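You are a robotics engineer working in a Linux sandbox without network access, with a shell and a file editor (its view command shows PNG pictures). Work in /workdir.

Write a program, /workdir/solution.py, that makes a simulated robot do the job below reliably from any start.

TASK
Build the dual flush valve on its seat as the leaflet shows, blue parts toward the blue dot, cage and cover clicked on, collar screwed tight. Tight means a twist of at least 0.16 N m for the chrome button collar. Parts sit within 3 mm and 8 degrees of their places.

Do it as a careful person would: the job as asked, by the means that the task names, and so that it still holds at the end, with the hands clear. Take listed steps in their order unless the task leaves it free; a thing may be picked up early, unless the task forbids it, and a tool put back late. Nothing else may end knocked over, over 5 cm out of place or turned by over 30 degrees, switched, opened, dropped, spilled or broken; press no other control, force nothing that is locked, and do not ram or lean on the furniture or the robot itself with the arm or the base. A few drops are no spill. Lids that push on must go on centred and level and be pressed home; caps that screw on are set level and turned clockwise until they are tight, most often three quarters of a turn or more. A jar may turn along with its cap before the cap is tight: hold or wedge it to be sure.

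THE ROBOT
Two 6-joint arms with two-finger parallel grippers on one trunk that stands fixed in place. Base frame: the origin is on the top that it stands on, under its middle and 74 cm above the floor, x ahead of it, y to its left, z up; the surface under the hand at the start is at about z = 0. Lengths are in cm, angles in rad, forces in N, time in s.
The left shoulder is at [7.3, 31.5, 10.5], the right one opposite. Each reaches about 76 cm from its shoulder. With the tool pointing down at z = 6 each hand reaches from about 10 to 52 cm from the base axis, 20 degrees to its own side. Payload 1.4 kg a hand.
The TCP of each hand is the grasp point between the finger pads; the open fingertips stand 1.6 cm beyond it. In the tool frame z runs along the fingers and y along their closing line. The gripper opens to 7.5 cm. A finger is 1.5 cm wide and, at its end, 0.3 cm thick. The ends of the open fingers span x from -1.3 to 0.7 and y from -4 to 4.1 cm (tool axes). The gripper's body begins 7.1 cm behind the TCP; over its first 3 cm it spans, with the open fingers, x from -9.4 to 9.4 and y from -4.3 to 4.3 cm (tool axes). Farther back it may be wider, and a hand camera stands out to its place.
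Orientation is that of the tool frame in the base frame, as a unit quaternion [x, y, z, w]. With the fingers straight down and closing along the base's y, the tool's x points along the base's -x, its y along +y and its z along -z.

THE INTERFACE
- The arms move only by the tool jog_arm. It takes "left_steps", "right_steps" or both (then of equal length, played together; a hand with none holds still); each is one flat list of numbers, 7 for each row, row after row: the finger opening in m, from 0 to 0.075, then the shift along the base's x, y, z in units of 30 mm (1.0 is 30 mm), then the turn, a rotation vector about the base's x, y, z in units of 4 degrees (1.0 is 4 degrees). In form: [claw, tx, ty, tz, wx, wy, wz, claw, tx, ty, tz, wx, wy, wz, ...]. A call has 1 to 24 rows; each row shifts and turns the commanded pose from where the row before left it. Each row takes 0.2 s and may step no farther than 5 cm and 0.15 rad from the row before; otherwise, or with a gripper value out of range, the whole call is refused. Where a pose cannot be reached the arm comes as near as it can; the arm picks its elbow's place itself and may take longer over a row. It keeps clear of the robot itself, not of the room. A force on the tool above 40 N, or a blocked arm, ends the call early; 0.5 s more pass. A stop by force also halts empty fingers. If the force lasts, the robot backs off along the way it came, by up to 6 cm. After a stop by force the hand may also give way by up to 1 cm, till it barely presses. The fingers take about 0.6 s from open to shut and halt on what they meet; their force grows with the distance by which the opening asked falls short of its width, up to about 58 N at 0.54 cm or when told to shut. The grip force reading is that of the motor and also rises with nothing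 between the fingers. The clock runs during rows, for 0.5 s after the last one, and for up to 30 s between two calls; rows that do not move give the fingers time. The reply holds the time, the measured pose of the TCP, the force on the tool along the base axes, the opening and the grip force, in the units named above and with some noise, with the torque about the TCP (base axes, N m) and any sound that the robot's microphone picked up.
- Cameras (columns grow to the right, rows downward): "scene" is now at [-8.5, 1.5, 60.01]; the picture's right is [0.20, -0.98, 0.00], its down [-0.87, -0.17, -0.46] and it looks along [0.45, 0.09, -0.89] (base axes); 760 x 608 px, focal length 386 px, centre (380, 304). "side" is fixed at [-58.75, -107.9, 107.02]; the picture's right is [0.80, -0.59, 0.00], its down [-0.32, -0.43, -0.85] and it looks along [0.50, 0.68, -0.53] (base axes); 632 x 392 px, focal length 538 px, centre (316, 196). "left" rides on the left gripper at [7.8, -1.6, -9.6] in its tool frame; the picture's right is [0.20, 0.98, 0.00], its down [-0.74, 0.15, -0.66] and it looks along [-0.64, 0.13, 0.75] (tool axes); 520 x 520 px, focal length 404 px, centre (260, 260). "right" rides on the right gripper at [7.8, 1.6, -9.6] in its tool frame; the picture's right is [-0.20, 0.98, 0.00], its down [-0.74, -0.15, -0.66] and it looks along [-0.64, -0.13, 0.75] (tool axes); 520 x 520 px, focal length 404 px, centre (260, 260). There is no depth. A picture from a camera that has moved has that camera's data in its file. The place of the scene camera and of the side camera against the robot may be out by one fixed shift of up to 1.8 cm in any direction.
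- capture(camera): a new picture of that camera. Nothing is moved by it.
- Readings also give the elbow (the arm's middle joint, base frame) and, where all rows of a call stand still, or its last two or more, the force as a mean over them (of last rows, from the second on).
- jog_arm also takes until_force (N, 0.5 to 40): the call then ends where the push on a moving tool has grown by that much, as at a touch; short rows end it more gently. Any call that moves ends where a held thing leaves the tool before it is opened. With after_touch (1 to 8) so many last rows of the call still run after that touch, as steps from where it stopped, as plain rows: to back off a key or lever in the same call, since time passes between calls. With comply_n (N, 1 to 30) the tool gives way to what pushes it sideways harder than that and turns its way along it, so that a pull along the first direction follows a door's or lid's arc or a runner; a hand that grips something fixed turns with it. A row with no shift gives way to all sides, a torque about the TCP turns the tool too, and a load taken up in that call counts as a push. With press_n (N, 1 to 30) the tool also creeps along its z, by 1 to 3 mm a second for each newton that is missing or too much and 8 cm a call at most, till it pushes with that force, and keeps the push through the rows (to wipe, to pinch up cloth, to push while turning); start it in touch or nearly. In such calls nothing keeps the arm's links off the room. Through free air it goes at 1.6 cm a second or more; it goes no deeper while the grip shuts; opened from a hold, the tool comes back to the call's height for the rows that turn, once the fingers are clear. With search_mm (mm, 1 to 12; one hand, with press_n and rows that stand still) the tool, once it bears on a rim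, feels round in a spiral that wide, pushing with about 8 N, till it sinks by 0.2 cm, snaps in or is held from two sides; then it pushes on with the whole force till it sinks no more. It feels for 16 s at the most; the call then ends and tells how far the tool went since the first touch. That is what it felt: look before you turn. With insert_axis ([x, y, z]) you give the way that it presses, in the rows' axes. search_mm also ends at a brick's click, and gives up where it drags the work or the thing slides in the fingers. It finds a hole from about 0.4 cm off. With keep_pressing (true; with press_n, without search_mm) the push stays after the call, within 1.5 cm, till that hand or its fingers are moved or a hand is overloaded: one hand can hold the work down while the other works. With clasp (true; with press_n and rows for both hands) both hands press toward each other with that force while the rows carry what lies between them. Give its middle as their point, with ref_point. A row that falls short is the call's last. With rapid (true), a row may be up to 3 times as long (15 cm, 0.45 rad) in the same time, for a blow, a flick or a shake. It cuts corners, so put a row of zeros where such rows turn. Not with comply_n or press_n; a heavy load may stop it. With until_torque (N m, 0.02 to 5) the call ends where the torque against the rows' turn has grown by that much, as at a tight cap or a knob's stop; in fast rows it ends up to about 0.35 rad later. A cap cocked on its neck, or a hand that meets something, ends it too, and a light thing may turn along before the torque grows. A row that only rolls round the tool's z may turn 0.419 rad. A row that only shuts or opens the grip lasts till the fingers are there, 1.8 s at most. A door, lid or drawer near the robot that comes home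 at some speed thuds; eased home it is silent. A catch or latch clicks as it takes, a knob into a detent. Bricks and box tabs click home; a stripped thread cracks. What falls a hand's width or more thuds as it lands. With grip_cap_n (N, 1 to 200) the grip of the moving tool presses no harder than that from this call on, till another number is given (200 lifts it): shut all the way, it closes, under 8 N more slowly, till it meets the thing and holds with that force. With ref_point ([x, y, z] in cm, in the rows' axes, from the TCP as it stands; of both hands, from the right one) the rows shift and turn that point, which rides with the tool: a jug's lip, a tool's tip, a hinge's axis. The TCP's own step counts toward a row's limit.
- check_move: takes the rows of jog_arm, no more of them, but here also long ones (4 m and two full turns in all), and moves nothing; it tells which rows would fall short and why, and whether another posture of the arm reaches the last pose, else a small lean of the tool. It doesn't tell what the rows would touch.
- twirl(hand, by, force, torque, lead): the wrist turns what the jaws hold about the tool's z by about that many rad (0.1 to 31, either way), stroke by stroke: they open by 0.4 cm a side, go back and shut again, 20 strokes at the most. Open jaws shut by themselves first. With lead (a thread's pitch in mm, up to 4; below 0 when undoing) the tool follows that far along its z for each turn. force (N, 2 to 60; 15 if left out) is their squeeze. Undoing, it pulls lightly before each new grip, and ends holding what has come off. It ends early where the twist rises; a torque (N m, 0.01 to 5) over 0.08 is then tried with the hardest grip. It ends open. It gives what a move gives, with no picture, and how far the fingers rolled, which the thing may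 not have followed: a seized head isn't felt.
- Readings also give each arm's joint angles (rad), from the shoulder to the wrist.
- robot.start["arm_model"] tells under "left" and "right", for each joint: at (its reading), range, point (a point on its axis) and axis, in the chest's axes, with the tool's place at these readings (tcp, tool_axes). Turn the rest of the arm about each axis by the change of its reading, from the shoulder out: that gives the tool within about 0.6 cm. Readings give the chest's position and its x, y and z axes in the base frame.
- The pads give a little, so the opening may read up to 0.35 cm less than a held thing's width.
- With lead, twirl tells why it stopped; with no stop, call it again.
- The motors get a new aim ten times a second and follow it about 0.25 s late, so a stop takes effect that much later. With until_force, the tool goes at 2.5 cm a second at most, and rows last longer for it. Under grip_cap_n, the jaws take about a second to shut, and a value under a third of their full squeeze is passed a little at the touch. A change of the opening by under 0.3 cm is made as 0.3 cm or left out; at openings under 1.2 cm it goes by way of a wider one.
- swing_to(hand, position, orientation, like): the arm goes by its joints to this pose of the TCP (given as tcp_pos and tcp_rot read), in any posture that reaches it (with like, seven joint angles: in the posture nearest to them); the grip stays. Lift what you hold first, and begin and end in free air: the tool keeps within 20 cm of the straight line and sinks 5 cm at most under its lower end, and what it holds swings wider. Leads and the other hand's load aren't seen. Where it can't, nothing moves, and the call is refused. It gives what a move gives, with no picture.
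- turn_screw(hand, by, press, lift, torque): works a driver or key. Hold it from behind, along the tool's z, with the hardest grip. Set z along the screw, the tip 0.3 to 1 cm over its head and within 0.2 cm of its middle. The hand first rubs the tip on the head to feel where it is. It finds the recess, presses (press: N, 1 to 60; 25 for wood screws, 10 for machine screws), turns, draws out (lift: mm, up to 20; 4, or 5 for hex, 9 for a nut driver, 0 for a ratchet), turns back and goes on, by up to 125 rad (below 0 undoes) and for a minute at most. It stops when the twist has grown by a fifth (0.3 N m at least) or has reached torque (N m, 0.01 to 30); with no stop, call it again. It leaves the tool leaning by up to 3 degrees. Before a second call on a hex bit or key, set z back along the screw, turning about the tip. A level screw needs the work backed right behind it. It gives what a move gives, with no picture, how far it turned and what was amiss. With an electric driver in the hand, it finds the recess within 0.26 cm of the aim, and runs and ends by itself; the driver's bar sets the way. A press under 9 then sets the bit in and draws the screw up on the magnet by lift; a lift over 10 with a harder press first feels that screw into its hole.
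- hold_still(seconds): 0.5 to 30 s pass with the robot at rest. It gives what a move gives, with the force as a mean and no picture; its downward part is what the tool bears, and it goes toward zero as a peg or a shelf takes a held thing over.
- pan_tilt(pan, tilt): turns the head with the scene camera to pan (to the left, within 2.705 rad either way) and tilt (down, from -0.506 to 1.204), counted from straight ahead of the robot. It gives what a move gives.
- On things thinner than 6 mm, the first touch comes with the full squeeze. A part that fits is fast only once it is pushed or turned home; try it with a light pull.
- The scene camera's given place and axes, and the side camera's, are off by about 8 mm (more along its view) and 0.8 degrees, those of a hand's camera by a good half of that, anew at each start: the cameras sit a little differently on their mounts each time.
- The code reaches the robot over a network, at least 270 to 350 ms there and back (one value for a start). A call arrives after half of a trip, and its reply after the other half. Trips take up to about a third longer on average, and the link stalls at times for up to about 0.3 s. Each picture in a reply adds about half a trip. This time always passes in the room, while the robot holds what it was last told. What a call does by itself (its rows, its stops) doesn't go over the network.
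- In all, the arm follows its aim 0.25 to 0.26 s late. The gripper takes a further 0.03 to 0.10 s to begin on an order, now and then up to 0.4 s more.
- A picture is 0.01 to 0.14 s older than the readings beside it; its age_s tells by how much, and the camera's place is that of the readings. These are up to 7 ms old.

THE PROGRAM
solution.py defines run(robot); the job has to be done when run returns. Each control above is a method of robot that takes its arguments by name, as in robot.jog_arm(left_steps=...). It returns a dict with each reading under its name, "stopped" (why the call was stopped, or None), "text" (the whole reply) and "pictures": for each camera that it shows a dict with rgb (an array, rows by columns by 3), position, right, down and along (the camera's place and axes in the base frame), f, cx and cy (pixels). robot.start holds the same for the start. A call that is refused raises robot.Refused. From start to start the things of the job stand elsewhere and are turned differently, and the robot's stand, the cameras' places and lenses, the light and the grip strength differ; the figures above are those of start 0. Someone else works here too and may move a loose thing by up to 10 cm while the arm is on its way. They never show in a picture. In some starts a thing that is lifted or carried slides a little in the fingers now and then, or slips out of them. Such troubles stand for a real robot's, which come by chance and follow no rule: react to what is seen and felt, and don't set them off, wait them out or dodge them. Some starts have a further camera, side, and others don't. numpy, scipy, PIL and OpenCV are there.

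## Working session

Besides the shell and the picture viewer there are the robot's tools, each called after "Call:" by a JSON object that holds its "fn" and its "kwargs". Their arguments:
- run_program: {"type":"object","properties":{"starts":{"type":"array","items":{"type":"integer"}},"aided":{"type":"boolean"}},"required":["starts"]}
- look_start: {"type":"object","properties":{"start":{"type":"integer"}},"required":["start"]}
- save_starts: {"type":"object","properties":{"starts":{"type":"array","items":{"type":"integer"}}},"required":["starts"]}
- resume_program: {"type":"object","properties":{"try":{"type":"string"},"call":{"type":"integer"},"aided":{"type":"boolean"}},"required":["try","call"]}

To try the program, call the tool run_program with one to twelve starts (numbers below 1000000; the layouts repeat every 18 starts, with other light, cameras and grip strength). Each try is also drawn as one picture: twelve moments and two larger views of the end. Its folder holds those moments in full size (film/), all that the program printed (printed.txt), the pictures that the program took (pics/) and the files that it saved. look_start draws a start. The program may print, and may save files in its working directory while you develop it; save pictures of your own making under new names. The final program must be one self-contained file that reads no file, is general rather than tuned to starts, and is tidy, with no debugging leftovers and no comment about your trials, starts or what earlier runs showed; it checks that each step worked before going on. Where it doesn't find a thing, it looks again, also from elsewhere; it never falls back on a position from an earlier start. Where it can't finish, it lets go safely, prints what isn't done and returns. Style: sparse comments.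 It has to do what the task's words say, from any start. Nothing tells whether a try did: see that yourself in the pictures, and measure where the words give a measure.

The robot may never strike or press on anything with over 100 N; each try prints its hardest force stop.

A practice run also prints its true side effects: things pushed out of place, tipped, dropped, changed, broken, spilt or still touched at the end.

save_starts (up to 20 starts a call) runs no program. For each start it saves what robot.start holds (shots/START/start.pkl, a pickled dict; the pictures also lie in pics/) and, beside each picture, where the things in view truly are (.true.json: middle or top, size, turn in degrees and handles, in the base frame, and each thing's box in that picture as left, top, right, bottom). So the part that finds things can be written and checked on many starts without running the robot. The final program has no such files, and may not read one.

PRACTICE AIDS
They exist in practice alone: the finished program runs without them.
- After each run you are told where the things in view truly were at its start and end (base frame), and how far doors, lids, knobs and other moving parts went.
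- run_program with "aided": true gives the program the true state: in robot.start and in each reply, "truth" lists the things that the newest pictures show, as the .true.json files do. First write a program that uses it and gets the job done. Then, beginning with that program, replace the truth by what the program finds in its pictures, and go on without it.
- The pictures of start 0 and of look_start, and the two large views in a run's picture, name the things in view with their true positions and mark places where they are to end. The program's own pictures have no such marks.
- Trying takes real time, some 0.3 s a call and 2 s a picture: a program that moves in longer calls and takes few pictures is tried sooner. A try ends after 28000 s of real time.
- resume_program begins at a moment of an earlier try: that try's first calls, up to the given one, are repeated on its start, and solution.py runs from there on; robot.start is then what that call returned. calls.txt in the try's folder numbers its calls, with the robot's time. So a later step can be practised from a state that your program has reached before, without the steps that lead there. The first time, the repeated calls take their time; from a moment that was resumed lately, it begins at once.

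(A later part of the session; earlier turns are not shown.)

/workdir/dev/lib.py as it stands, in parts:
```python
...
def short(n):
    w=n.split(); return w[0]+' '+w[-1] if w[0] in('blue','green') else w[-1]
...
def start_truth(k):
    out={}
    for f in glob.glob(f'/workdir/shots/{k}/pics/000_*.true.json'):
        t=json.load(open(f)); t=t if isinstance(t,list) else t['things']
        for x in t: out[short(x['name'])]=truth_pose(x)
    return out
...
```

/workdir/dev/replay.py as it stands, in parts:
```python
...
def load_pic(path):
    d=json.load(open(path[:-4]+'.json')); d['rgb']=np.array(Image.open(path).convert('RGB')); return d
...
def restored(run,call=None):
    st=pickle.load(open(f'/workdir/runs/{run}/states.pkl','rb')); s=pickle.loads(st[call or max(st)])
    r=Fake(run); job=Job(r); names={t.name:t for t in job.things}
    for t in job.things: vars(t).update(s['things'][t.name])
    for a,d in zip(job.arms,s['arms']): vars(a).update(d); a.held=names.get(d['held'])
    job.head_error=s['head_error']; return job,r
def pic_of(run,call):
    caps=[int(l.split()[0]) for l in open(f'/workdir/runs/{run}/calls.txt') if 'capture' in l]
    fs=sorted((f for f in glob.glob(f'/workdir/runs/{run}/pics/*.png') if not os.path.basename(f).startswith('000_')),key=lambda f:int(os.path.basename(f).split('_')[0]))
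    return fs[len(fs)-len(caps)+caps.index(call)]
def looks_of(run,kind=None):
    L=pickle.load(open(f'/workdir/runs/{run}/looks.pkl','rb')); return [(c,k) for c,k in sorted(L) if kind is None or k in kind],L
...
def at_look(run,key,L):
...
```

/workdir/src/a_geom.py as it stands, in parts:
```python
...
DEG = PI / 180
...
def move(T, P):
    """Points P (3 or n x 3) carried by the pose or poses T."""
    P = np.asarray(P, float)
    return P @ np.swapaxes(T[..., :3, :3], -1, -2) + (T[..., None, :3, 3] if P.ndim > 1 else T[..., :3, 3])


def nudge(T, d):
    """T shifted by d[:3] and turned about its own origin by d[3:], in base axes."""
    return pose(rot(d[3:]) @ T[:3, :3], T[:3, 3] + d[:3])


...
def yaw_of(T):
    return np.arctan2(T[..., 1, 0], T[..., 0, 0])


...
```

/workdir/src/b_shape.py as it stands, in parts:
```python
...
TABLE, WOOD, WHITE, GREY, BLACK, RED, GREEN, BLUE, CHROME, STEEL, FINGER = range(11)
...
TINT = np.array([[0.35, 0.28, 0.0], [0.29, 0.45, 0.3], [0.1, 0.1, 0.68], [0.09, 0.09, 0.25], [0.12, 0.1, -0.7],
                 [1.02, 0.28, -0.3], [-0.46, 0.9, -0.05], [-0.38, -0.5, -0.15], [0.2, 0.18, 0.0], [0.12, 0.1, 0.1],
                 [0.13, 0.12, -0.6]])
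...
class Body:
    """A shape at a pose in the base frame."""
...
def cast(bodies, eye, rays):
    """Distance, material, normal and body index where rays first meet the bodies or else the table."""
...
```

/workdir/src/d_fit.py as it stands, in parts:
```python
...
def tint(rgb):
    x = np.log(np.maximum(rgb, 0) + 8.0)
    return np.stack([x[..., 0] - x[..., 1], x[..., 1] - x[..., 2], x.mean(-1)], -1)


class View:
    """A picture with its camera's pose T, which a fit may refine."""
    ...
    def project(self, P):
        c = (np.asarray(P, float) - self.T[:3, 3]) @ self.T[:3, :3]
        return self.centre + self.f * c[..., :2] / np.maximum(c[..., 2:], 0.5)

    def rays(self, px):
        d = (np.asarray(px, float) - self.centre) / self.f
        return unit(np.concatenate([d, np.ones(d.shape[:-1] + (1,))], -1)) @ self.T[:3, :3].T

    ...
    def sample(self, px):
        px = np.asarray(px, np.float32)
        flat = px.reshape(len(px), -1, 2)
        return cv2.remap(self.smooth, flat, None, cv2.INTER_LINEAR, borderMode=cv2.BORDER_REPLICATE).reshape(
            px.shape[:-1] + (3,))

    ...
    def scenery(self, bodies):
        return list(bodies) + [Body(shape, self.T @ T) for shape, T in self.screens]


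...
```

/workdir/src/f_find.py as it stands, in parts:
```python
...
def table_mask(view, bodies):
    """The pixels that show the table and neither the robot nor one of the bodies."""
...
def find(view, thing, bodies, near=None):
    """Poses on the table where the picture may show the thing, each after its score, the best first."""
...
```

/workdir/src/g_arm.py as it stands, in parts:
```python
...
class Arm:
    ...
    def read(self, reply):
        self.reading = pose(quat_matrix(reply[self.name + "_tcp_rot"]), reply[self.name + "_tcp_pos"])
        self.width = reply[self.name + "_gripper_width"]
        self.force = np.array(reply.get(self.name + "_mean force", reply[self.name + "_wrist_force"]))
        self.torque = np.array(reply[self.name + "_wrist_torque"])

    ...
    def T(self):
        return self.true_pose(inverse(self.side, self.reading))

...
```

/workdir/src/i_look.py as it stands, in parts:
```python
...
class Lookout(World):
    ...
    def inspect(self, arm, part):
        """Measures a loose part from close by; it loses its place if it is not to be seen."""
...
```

```bash
cd /workdir && python3 - <<'E'
import cv2,glob,numpy as np
a=cv2.imread(glob.glob('runs/042_start24/o0253*')[0]); print(a.shape)
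b=cv2.imread(glob.glob('runs/042_start25/o02*inspect_blue_push*')[0])
c=cv2.imread('runs/042_start26/pics/000_scene.png'); 
import os
fs=sorted(glob.glob('runs/042_start26/pics/*scene.png')); print(fs)
cv2.imwrite('v/a.jpg',np.hstack([a,b]))
ims=[cv2.imread(f) for f in fs[2:8]]
cv2.imwrite('v/b.jpg',np.vstack([np.hstack(ims[:3]),np.hstack(ims[3:6])]))
E
grep -h "inspect.*rod" runs/04*/log.txt | cut -c1-110; grep "search\|found" runs/042_start26/log.txt | cut -c1-420
```

```text
(639, 780, 3)
['runs/042_start26/pics/000_scene.png', 'runs/042_start26/pics/006_scene.png', 'runs/042_start26/pics/050_scene.png', 'runs/042_start26/pics/052_scene.png', 'runs/042_start26/pics/055_scene.png', 'runs/042_start26/pics/057_scene.png', 'runs/042_start26/pics/062_scene.png', 'runs/042_start26/pics/064_scene.png', 'runs/042_start26/pics/071_scene.png', 'runs/042_start26/pics/073_scene.png']
[310] inspect blue push rod score 0.39 edges 0.48 46 moved [-16.1 14.9 3.0mm -0.1 -0.1 0.0deg] z 0.30
[312] inspect blue push rod score 0.43 edges 0.49 44 moved [0.3 -1.8 0.0mm -0.0 0.1 -0.0deg] z 0.30
[334] inspect green push rod score 0.57 edges 0.61 43 moved [1.4 -5.4 -3.3mm 0.0 1.1 -0.0deg] z 0.27
[344] inspect green push rod score 0.56 edges 0.60 50 moved [-0.1 0.0 0.8mm -0.0 0.1 -0.0deg] z 0.35
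[302] inspect blue push rod score 0.24 edges 0.37 45 moved [-1.8 -0.3 1.9mm -0.1 -0.3 0.0deg] z 0.19
[282] inspect blue push rod score 0.60 edges 0.73 30 moved [0.5 0.5 -0.1mm -0.0 -1.1 0.0deg] z 0.58
[308] inspect green push rod score 0.76 edges 0.84 31 moved [0.2 0.2 -0.0mm -0.8 -0.9 0.0deg] z 0.60
[295] inspect blue push rod score 0.50 edges 0.69 32 moved [-0.2 -0.1 0.0mm 0.9 -0.1 -0.0deg] z 0.37
[325] inspect green push rod score 0.77 edges 0.82 31 moved [-0.4 -0.2 0.0mm -0.9 -0.3 0.0deg] z 0.46
[253] inspect blue push rod score 0.31 edges 0.49 31 moved [0.7 -1.8 0.2mm 0.6 -0.0 0.0deg] z 0.37
[272] inspect blue push rod score 0.61 edges 0.76 33 moved [-0.4 0.6 0.0mm -0.3 -0.3 0.0deg] z 0.58
[303] inspect green push rod score 0.75 edges 0.85 32 moved [-0.0 0.4 0.0mm -0.6 -0.1 0.0deg] z 0.56
[4] search {'low': {}}
[38] search {'low': {'rod stand': 0.5, 'blue float': 0.0, 'blue button': 0.47, 'green button': 0.54}}
[40] search {'low': {'rod stand': 0.5, 'blue float': 0.0, 'blue button': 0.49}}
[42] search {'low': {'rod stand': 0.53, 'blue float': 0.0}}
[46] search {'low': {'rod stand': 0.53, 'blue float': 0.0}}
[48] search {'low': {'rod stand': 0.53, 'blue float': 0.0}}
[54] search {'low': {'rod stand': 0.53, 'blue float': 0.0}}
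[56] search {'low': {'rod stand': 0.53, 'blue float': 0.0}}
[57] found {'leaflet': [55.3, 10.3], 'seat': [33.9, 11.9], 'rod stand': [28.0, -11.6], 'nest': [36.5, 27.0], 'washer': [21.2, 13.2], 'lift tube': [40.5, 38.5], 'cage': [60.0, -7.4], 'blue float': None, 'green float': [23.1, 3.4], 'cover': [21.7, 32.5], 'blue push rod': [27.9, -9.5], 'green push rod': [27.9, -13.7], 'collar': [37.1, -25.0], 'blue button': [38.5, 47.4], 'green button': [52.7, -16.1]}
```

View /workdir/v/a.jpg

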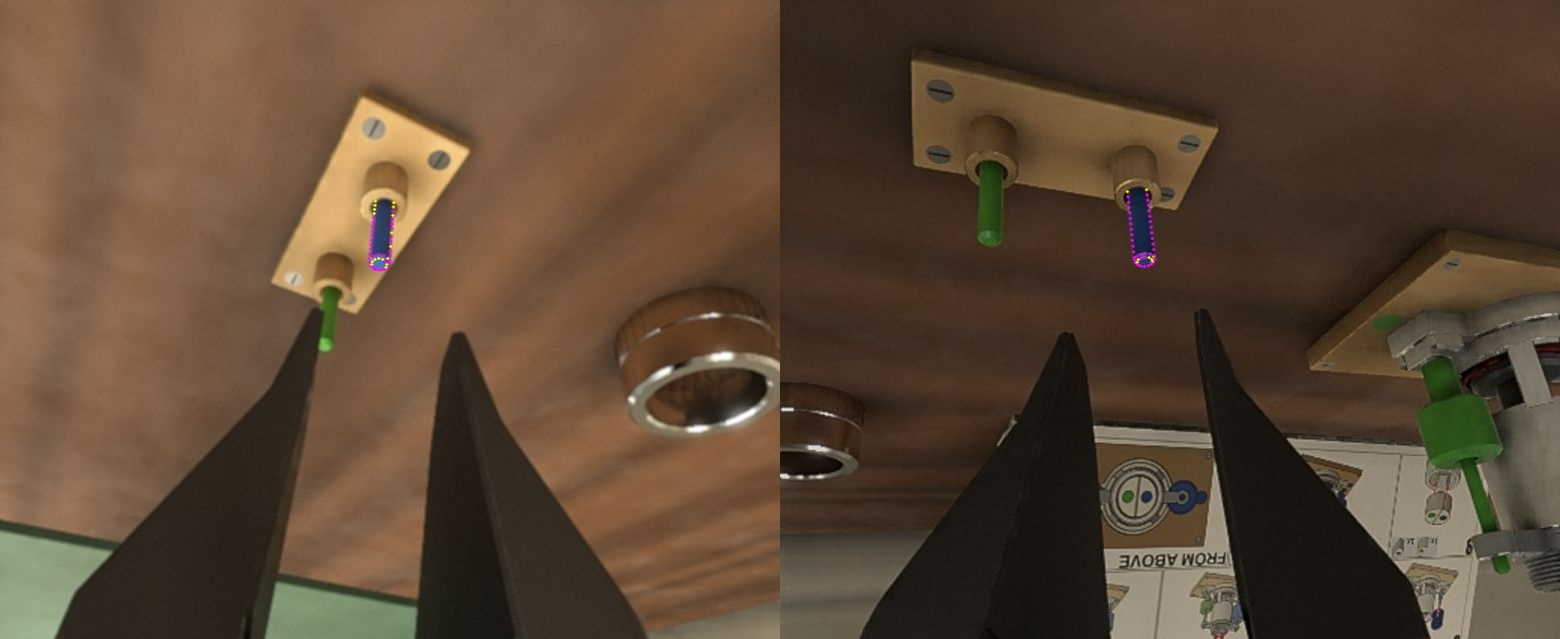

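View /workdir/v/b.jpg

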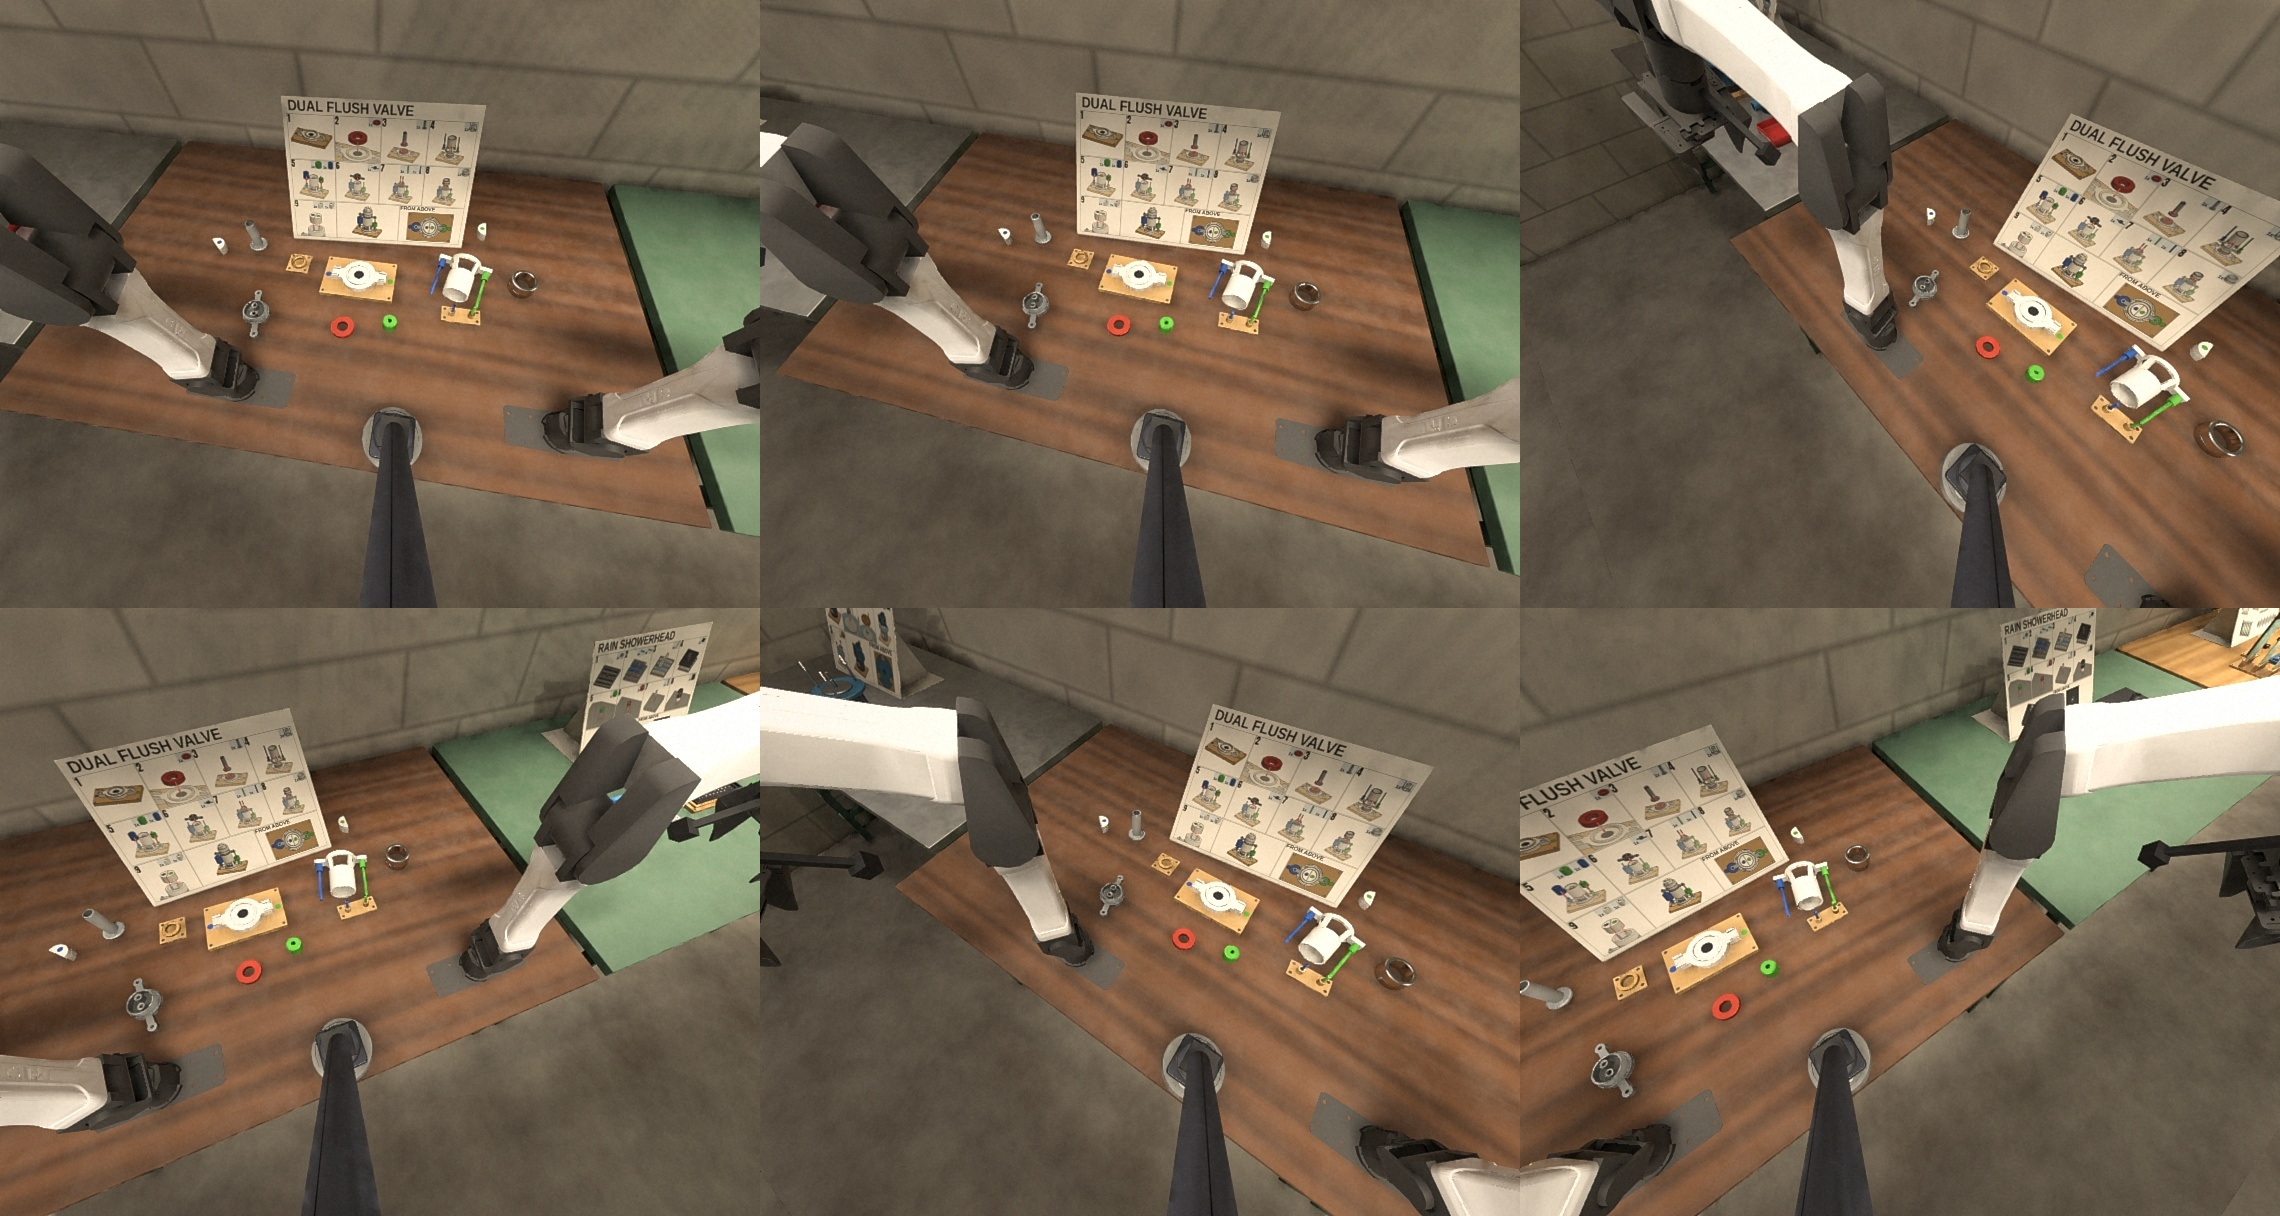

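```bash
cd /workdir/dev && cat > t22.py <<'E'
exec(open('/workdir/dev/replay.py').read())
job,r=restored('042_start26',57)
tr=start_truth(8)
for t in job.things:
    n=short(t.name)
    if n in tr and t.T is not None: print(t.name,t.T[:3,3],yaw_of(t.T)/DEG,'|',tr[n][:3,3],yaw_of(tr[n])/DEG)
print([ (l.split()[0],l.split()[-1]) for l in open('/workdir/runs/042_start26/calls.txt')][30:57])
cage=job.parts[2]
jogs={c:r for c,k,r in pickle.load(open('/workdir/runs/042_start26/jogs.pkl','rb'))}
ims=[]
for c in (36,38,40,42,46,48):
    v=View(load_pic(pic_of('042_start26',c))); v.T=nudge(v.T,job.head_error)
    f=find(v,cage,[job.leaflet,job.seat]); print(c,[(round(s,2),T[:3,3].round(1)) for s,T in f[:4]])
    m=table_mask(v,[job.leaflet,job.seat]); im=v.rgb[...,::-1].copy(); im[~m]//=2; ims.append(im)
cv2.imwrite('/workdir/v/a.jpg',np.hstack(ims[:2]))
E
python3 t22.py
```

```text
leaflet [55.34 10.32  0.  ] 4.048296909854578 | [54.7  10.2   0.05] 4.999999999999995
washer [21.18 13.22 -0.  ] -2.9519590293382003 | [20.6 13.1  0. ] -35.0
lift tube [40.48 38.47  0.  ] -5.707378048275487 | [39.8 38.2  0. ] -156.0
cage [ 59.36 -12.52   3.57] -6.743419722939021 | [ 39.33 -11.95   3.55] 75.99999999999999
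green float [23.12  3.4  -0.  ] 7.896616390583525 | [22.6  3.4  0. ] -87.0
cover [21.68 32.46 -0.  ] 14.460424289643226 | [21.1 32.2  0. ] 14.0
collar [ 37.13 -24.99  -0.  ] 2.9234685231291166 | [ 36.8 -25.2   0. ] 139.0
blue button [37.74 48.1   0.  ] -40.701519524019005 | [37.01 47.59  0.  ] -41.0
green button [ 52.66 -17.15   0.  ] 88.23206049135713 | [ 52.26 -17.35   0.  ] 88.0
[('31', 'capture'), ('32', 'jog_arm'), ('33', 'jog_arm'), ('34', 'jog_arm'), ('35', 'pan_tilt'), ('36', 'capture'), ('37', 'pan_tilt'), ('38', 'capture'), ('39', 'pan_tilt'), ('40', 'capture'), ('41', 'pan_tilt'), ('42', 'capture'), ('43', 'jog_arm'), ('44', 'jog_arm'), ('45', 'pan_tilt'), ('46', 'capture'), ('47', 'pan_tilt'), ('48', 'capture'), ('49', 'jog_arm'), ('50', 'jog_arm'), ('51', 'jog_arm'), ('52', 'jog_arm'), ('53', 'pan_tilt'), ('54', 'capture'), ('55', 'pan_tilt'), ('56', 'capture'), ('57', 'pan_tilt')]
36 [(np.float64(0.63), array([ 58.5, -12.3,   3.6])), (np.float64(0.56), array([ 38.3, -11.6,   3.6])), (np.float64(0.26), array([30.5, -9.6,  3.6])), (np.float64(0.23), array([49.2, -8.1, -0. ]))]
38 [(np.float64(0.62), array([ 57.4, -12.3,   3.6])), (np.float64(0.57), array([ 38.2, -11.6,   3.6])), (np.float64(0.26), array([30.3, -9.5,  3.6])), (np.float64(0.24), array([30.3, -9.3,  3.5]))]
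40 [(np.float64(0.62), array([ 37.2, -11.8,   3.6])), (np.float64(0.26), array([26.4, -8.9,  3.6])), (np.float64(0.23), array([ 29.3, -10.4,   3.5])), (np.float64(0.19), array([49.2, -8.6,  0. ]))]
42 [(np.float64(0.57), array([ 39.2, -11.7,   3.6])), (np.float64(0.29), array([27.5, -9. ,  3.6])), (np.float64(0.25), array([ 31.3, -10.1,   3.6])), (np.float64(0.24), array([51.5, -8.3, -0. ]))]
46 [(np.float64(0.63), array([ 37.6, -11.7,   3.6])), (np.float64(0.32), array([ 52.7, -12.1,   3.6])), (np.float64(0.28), array([26.4, -8.7,  3.6])), (np.float64(0.24), array([29.9, -9.3,  3.5]))]
48 [(np.float64(0.57), array([ 39.5, -11.8,   3.6])), (np.float64(0.27), array([ 31.5, -10.2,   3.6])), (np.float64(0.23), array([ 49.1, -11.5,   3.5])), (np.float64(0.22), array([51.4, -8.3,  0. ]))]
```

View /workdir/v/a.jpg

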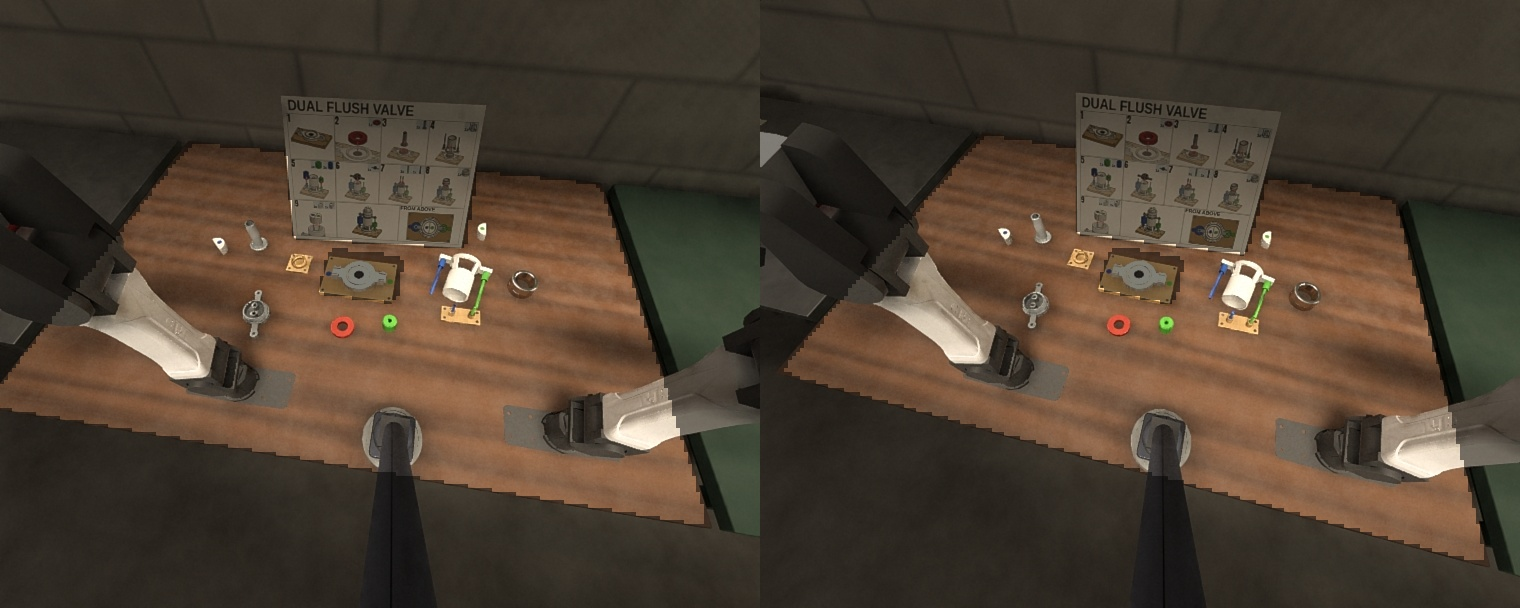

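```bash
cd /workdir/dev && sed -n 1,40p ../src/b_shape.py; grep -n "def distance" -A22 ../src/b_shape.py; cat > t23.py <<'E'
exec(open('/workdir/dev/replay.py').read())
N={}
def note(tag,**k): N[tag]=k
for run in ('042_start24','042_start21','042_start25','042_start22'):
    keys,L=looks_of(run,('inspect',))
    for key in keys:
        job,args=at_look(run,key,L); arm,part=args
        if part.colour not in (BLUE,GREEN,RED): continue
        try: job.inspect(*args)
        except Trouble as e: pass
        k=N['inspect']; view=k['view']; body=Body(part.shape,k['T'])
        corners = view.project(move(body.T, body.shape.points))
        px = np.stack(np.meshgrid(*np.linspace(corners.min(0), corners.max(0), 36).T), -1).reshape(-1, 2)
        d,m,n,o=cast(view.scenery([body]+k['bodies']),view.T[:3,3],view.rays(px)); c=(tint(view.sample(px))-view.bias)[o==0]
        print(run,key[0],part.name,'%.2f'%k['score'],'bias',view.bias,'tint',np.percentile(c,[20,50,80],axis=0).T.round(2).tolist(),'want',TINT[part.colour],np.median(view.sample(px)[o==0],0))
E
python3 t23.py
```

```text
# ---------------------------------------------------------------- solid models

TABLE, WOOD, WHITE, GREY, BLACK, RED, GREEN, BLUE, CHROME, STEEL, FINGER = range(11)
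# log(R/G), log(G/B) and log brightness of each material in a picture balanced on the table
TINT = np.array([[0.35, 0.28, 0.0], [0.29, 0.45, 0.3], [0.1, 0.1, 0.68], [0.09, 0.09, 0.25], [0.12, 0.1, -0.7],
                 [1.02, 0.28, -0.3], [-0.46, 0.9, -0.05], [-0.38, -0.5, -0.15], [0.2, 0.18, 0.0], [0.12, 0.1, 0.1],
                 [0.13, 0.12, -0.6]])


class Shape:
    """A solid made of turned profiles and convex blocks; it can be hit by rays and lists its edges."""

    def __init__(self):
        self.cones, self.flats, self.blocks, self.rings, self.lines = [], [], [], [], []

    def turned(self, material, profile, at=(0.0, 0.0)):
        """profile: (radius, height) corners, with the solid on the left going along it."""
        for (r0, z0), (r1, z1) in zip(profile, profile[1:]):
            (self.flats if z0 == z1 else self.cones).append([*at, r0, z0, r1, z1, material])
        self.rings += [[*at, r, z] for r, z in dict.fromkeys(profile) if r > 0]
        return self

    def disc(self, material, at, r, z):
        return self.turned(material, [(r, z + 0.004), (0, z + 0.004)], at)

    def block(self, material, bottom, top):
        """A convex block between two matching polygons."""
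        bottom, top = np.array(bottom, float), np.array(top, float)
        planes = ConvexHull(np.vstack([bottom, top])).equations
        self.blocks.append((planes[np.unique(planes.round(5) + 0.0, axis=0, return_index=True)[1]], material))
        for ends in ((bottom, np.roll(bottom, 1, 0)), (top, np.roll(top, 1, 0)), (bottom, top)):
            self.lines += list(zip(*ends))
        return self

    def prism(self, material, outline, z0, z1):
        return self.block(material, [(*p, z0) for p in outline], [(*p, z1) for p in outline])

    def box(self, material, x0, x1, y0, y1, z0, z1):
        return self.prism(material, [(x0, y0), (x1, y0), (x1, y1), (x0, y1)], z0, z1)

82:    def distance(self, P):
83-        """About how far points P lie outside the solid, taking its bores as filled."""
84-        d = np.full(len(P), np.inf)
85-        for x, y, r0, z0, r1, z1, _ in self.cones[self.cones[:, 5] > self.cones[:, 3]]:
86-            out, over = np.hypot(P[:, 0] - x, P[:, 1] - y) - max(r0, r1), np.abs(P[:, 2] - (z0 + z1) / 2) - (z1 - z0) / 2
87-            d = np.minimum(d, np.where((out > 0) & (over > 0), np.hypot(out, over), np.maximum(out, over)))
88-        for planes, _ in self.blocks:
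89-            d = np.minimum(d, (P @ planes[:, :3].T + planes[:, 3]).max(1))
90-        return d
91-
92-    def hit(self, eye, rays):
93-        """Distance, material and normal where each unit ray first meets the solid."""
94-        rows = np.arange(len(rays))
95-        dist, material, normal = np.full(len(rays), np.inf), np.zeros(len(rays), int), np.zeros((len(rays), 3))
96-        dx, dy, dz = rays.T[:, :, None]
97-
98-        def keep(t, materials, normal_at):
99-            k = t.argmin(1)
100-            m = t[rows, k] < dist
101-            dist[m], material[m] = t[rows, k][m], materials[k[m]]
102-            normal[m] = normal_at(m, k[m], eye + rays[m] * dist[m, None])
103-
104-        with np.errstate(all="ignore"):
042_start24 252 blue push rod 0.31 bias [-0.07  0.    4.59] tint [[-0.2, -0.12, 0.1], [-0.41, -0.37, -0.15], [-0.31, -0.22, 0.16]] want [-0.38 -0.5  -0.15] [58.1  66.65 98.08]
042_start21 199 blue float 0.66 bias [-0.1  -0.05  4.43] tint [[-0.33, -0.25, -0.18], [-0.46, -0.44, -0.41], [-0.66, -0.46, -0.02]] want [-0.38 -0.5  -0.15] [27.77 41.93 74.02]
042_start21 231 green float 0.86 bias [-0.04 -0.01  4.23] tint [[-0.51, -0.48, -0.43], [0.89, 0.97, 1.05], [-0.29, -0.05, 0.15]] want [-0.46  0.9  -0.05] [57.1  91.81 34.12]
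042_start21 294 blue push rod 0.50 bias [-0.04 -0.01  4.33] tint [[-0.25, -0.18, -0.02], [-0.46, -0.41, -0.32], [-0.32, -0.2, 0.04]] want [-0.38 -0.5  -0.15] [38.82 50.25 83.88]
042_start21 324 green push rod 0.77 bias [-0.04 -0.01  4.33] tint [[-0.46, -0.43, -0.29], [0.85, 0.99, 1.02], [-0.14, -0.05, 0.04]] want [-0.46  0.9  -0.05] [ 66.49 107.48  36.12]
042_start25 47 washer 0.75 bias [-0.12 -0.02  4.52] tint [[0.96, 1.0, 1.02], [0.24, 0.26, 0.28], [-0.26, -0.19, -0.09]] want [ 1.02  0.28 -0.3 ] [140.46  53.19  39.76]
042_start25 176 blue float 0.74 bias [-0.11 -0.01  4.42] tint [[-0.39, -0.35, -0.22], [-0.53, -0.49, -0.45], [-0.43, -0.29, -0.02]] want [-0.38 -0.5  -0.15] [35.32 52.48 92.79]
042_start25 206 green float 0.80 bias [-0.06 -0.01  4.2 ] tint [[-0.51, -0.48, -0.42], [0.88, 0.96, 1.09], [-0.52, -0.25, 0.05]] want [-0.46  0.9  -0.05] [43.1  77.43 23.98]
042_start25 271 blue push rod 0.61 bias [-0.06  0.    3.99] tint [[-0.34, -0.27, -0.09], [-0.5, -0.47, -0.36], [-0.19, -0.11, 0.03]] want [-0.38 -0.5  -0.15] [25.03 38.19 65.56]
042_start25 302 green push rod 0.75 bias [-0.06 -0.    4.13] tint [[-0.48, -0.43, -0.29], [0.86, 1.04, 1.07], [-0.16, -0.12, 0.01]] want [-0.46  0.9  -0.05] [47.58 83.77 24.57]
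042_start22 157 blue float 0.71 bias [-0.09 -0.09  4.43] tint [[-0.38, -0.34, -0.23], [-0.52, -0.49, -0.44], [-0.34, -0.13, -0.02]] want [-0.38 -0.5  -0.15] [ 38.47  59.92 112.5 ]
042_start22 189 blue float 0.38 bias [-0.11 -0.09  4.64] tint [[-0.36, -0.29, -0.16], [-0.49, -0.47, -0.43], [-0.35, -0.19, -0.08]] want [-0.38 -0.5  -0.15] [ 45.49  73.34 129.93]
```

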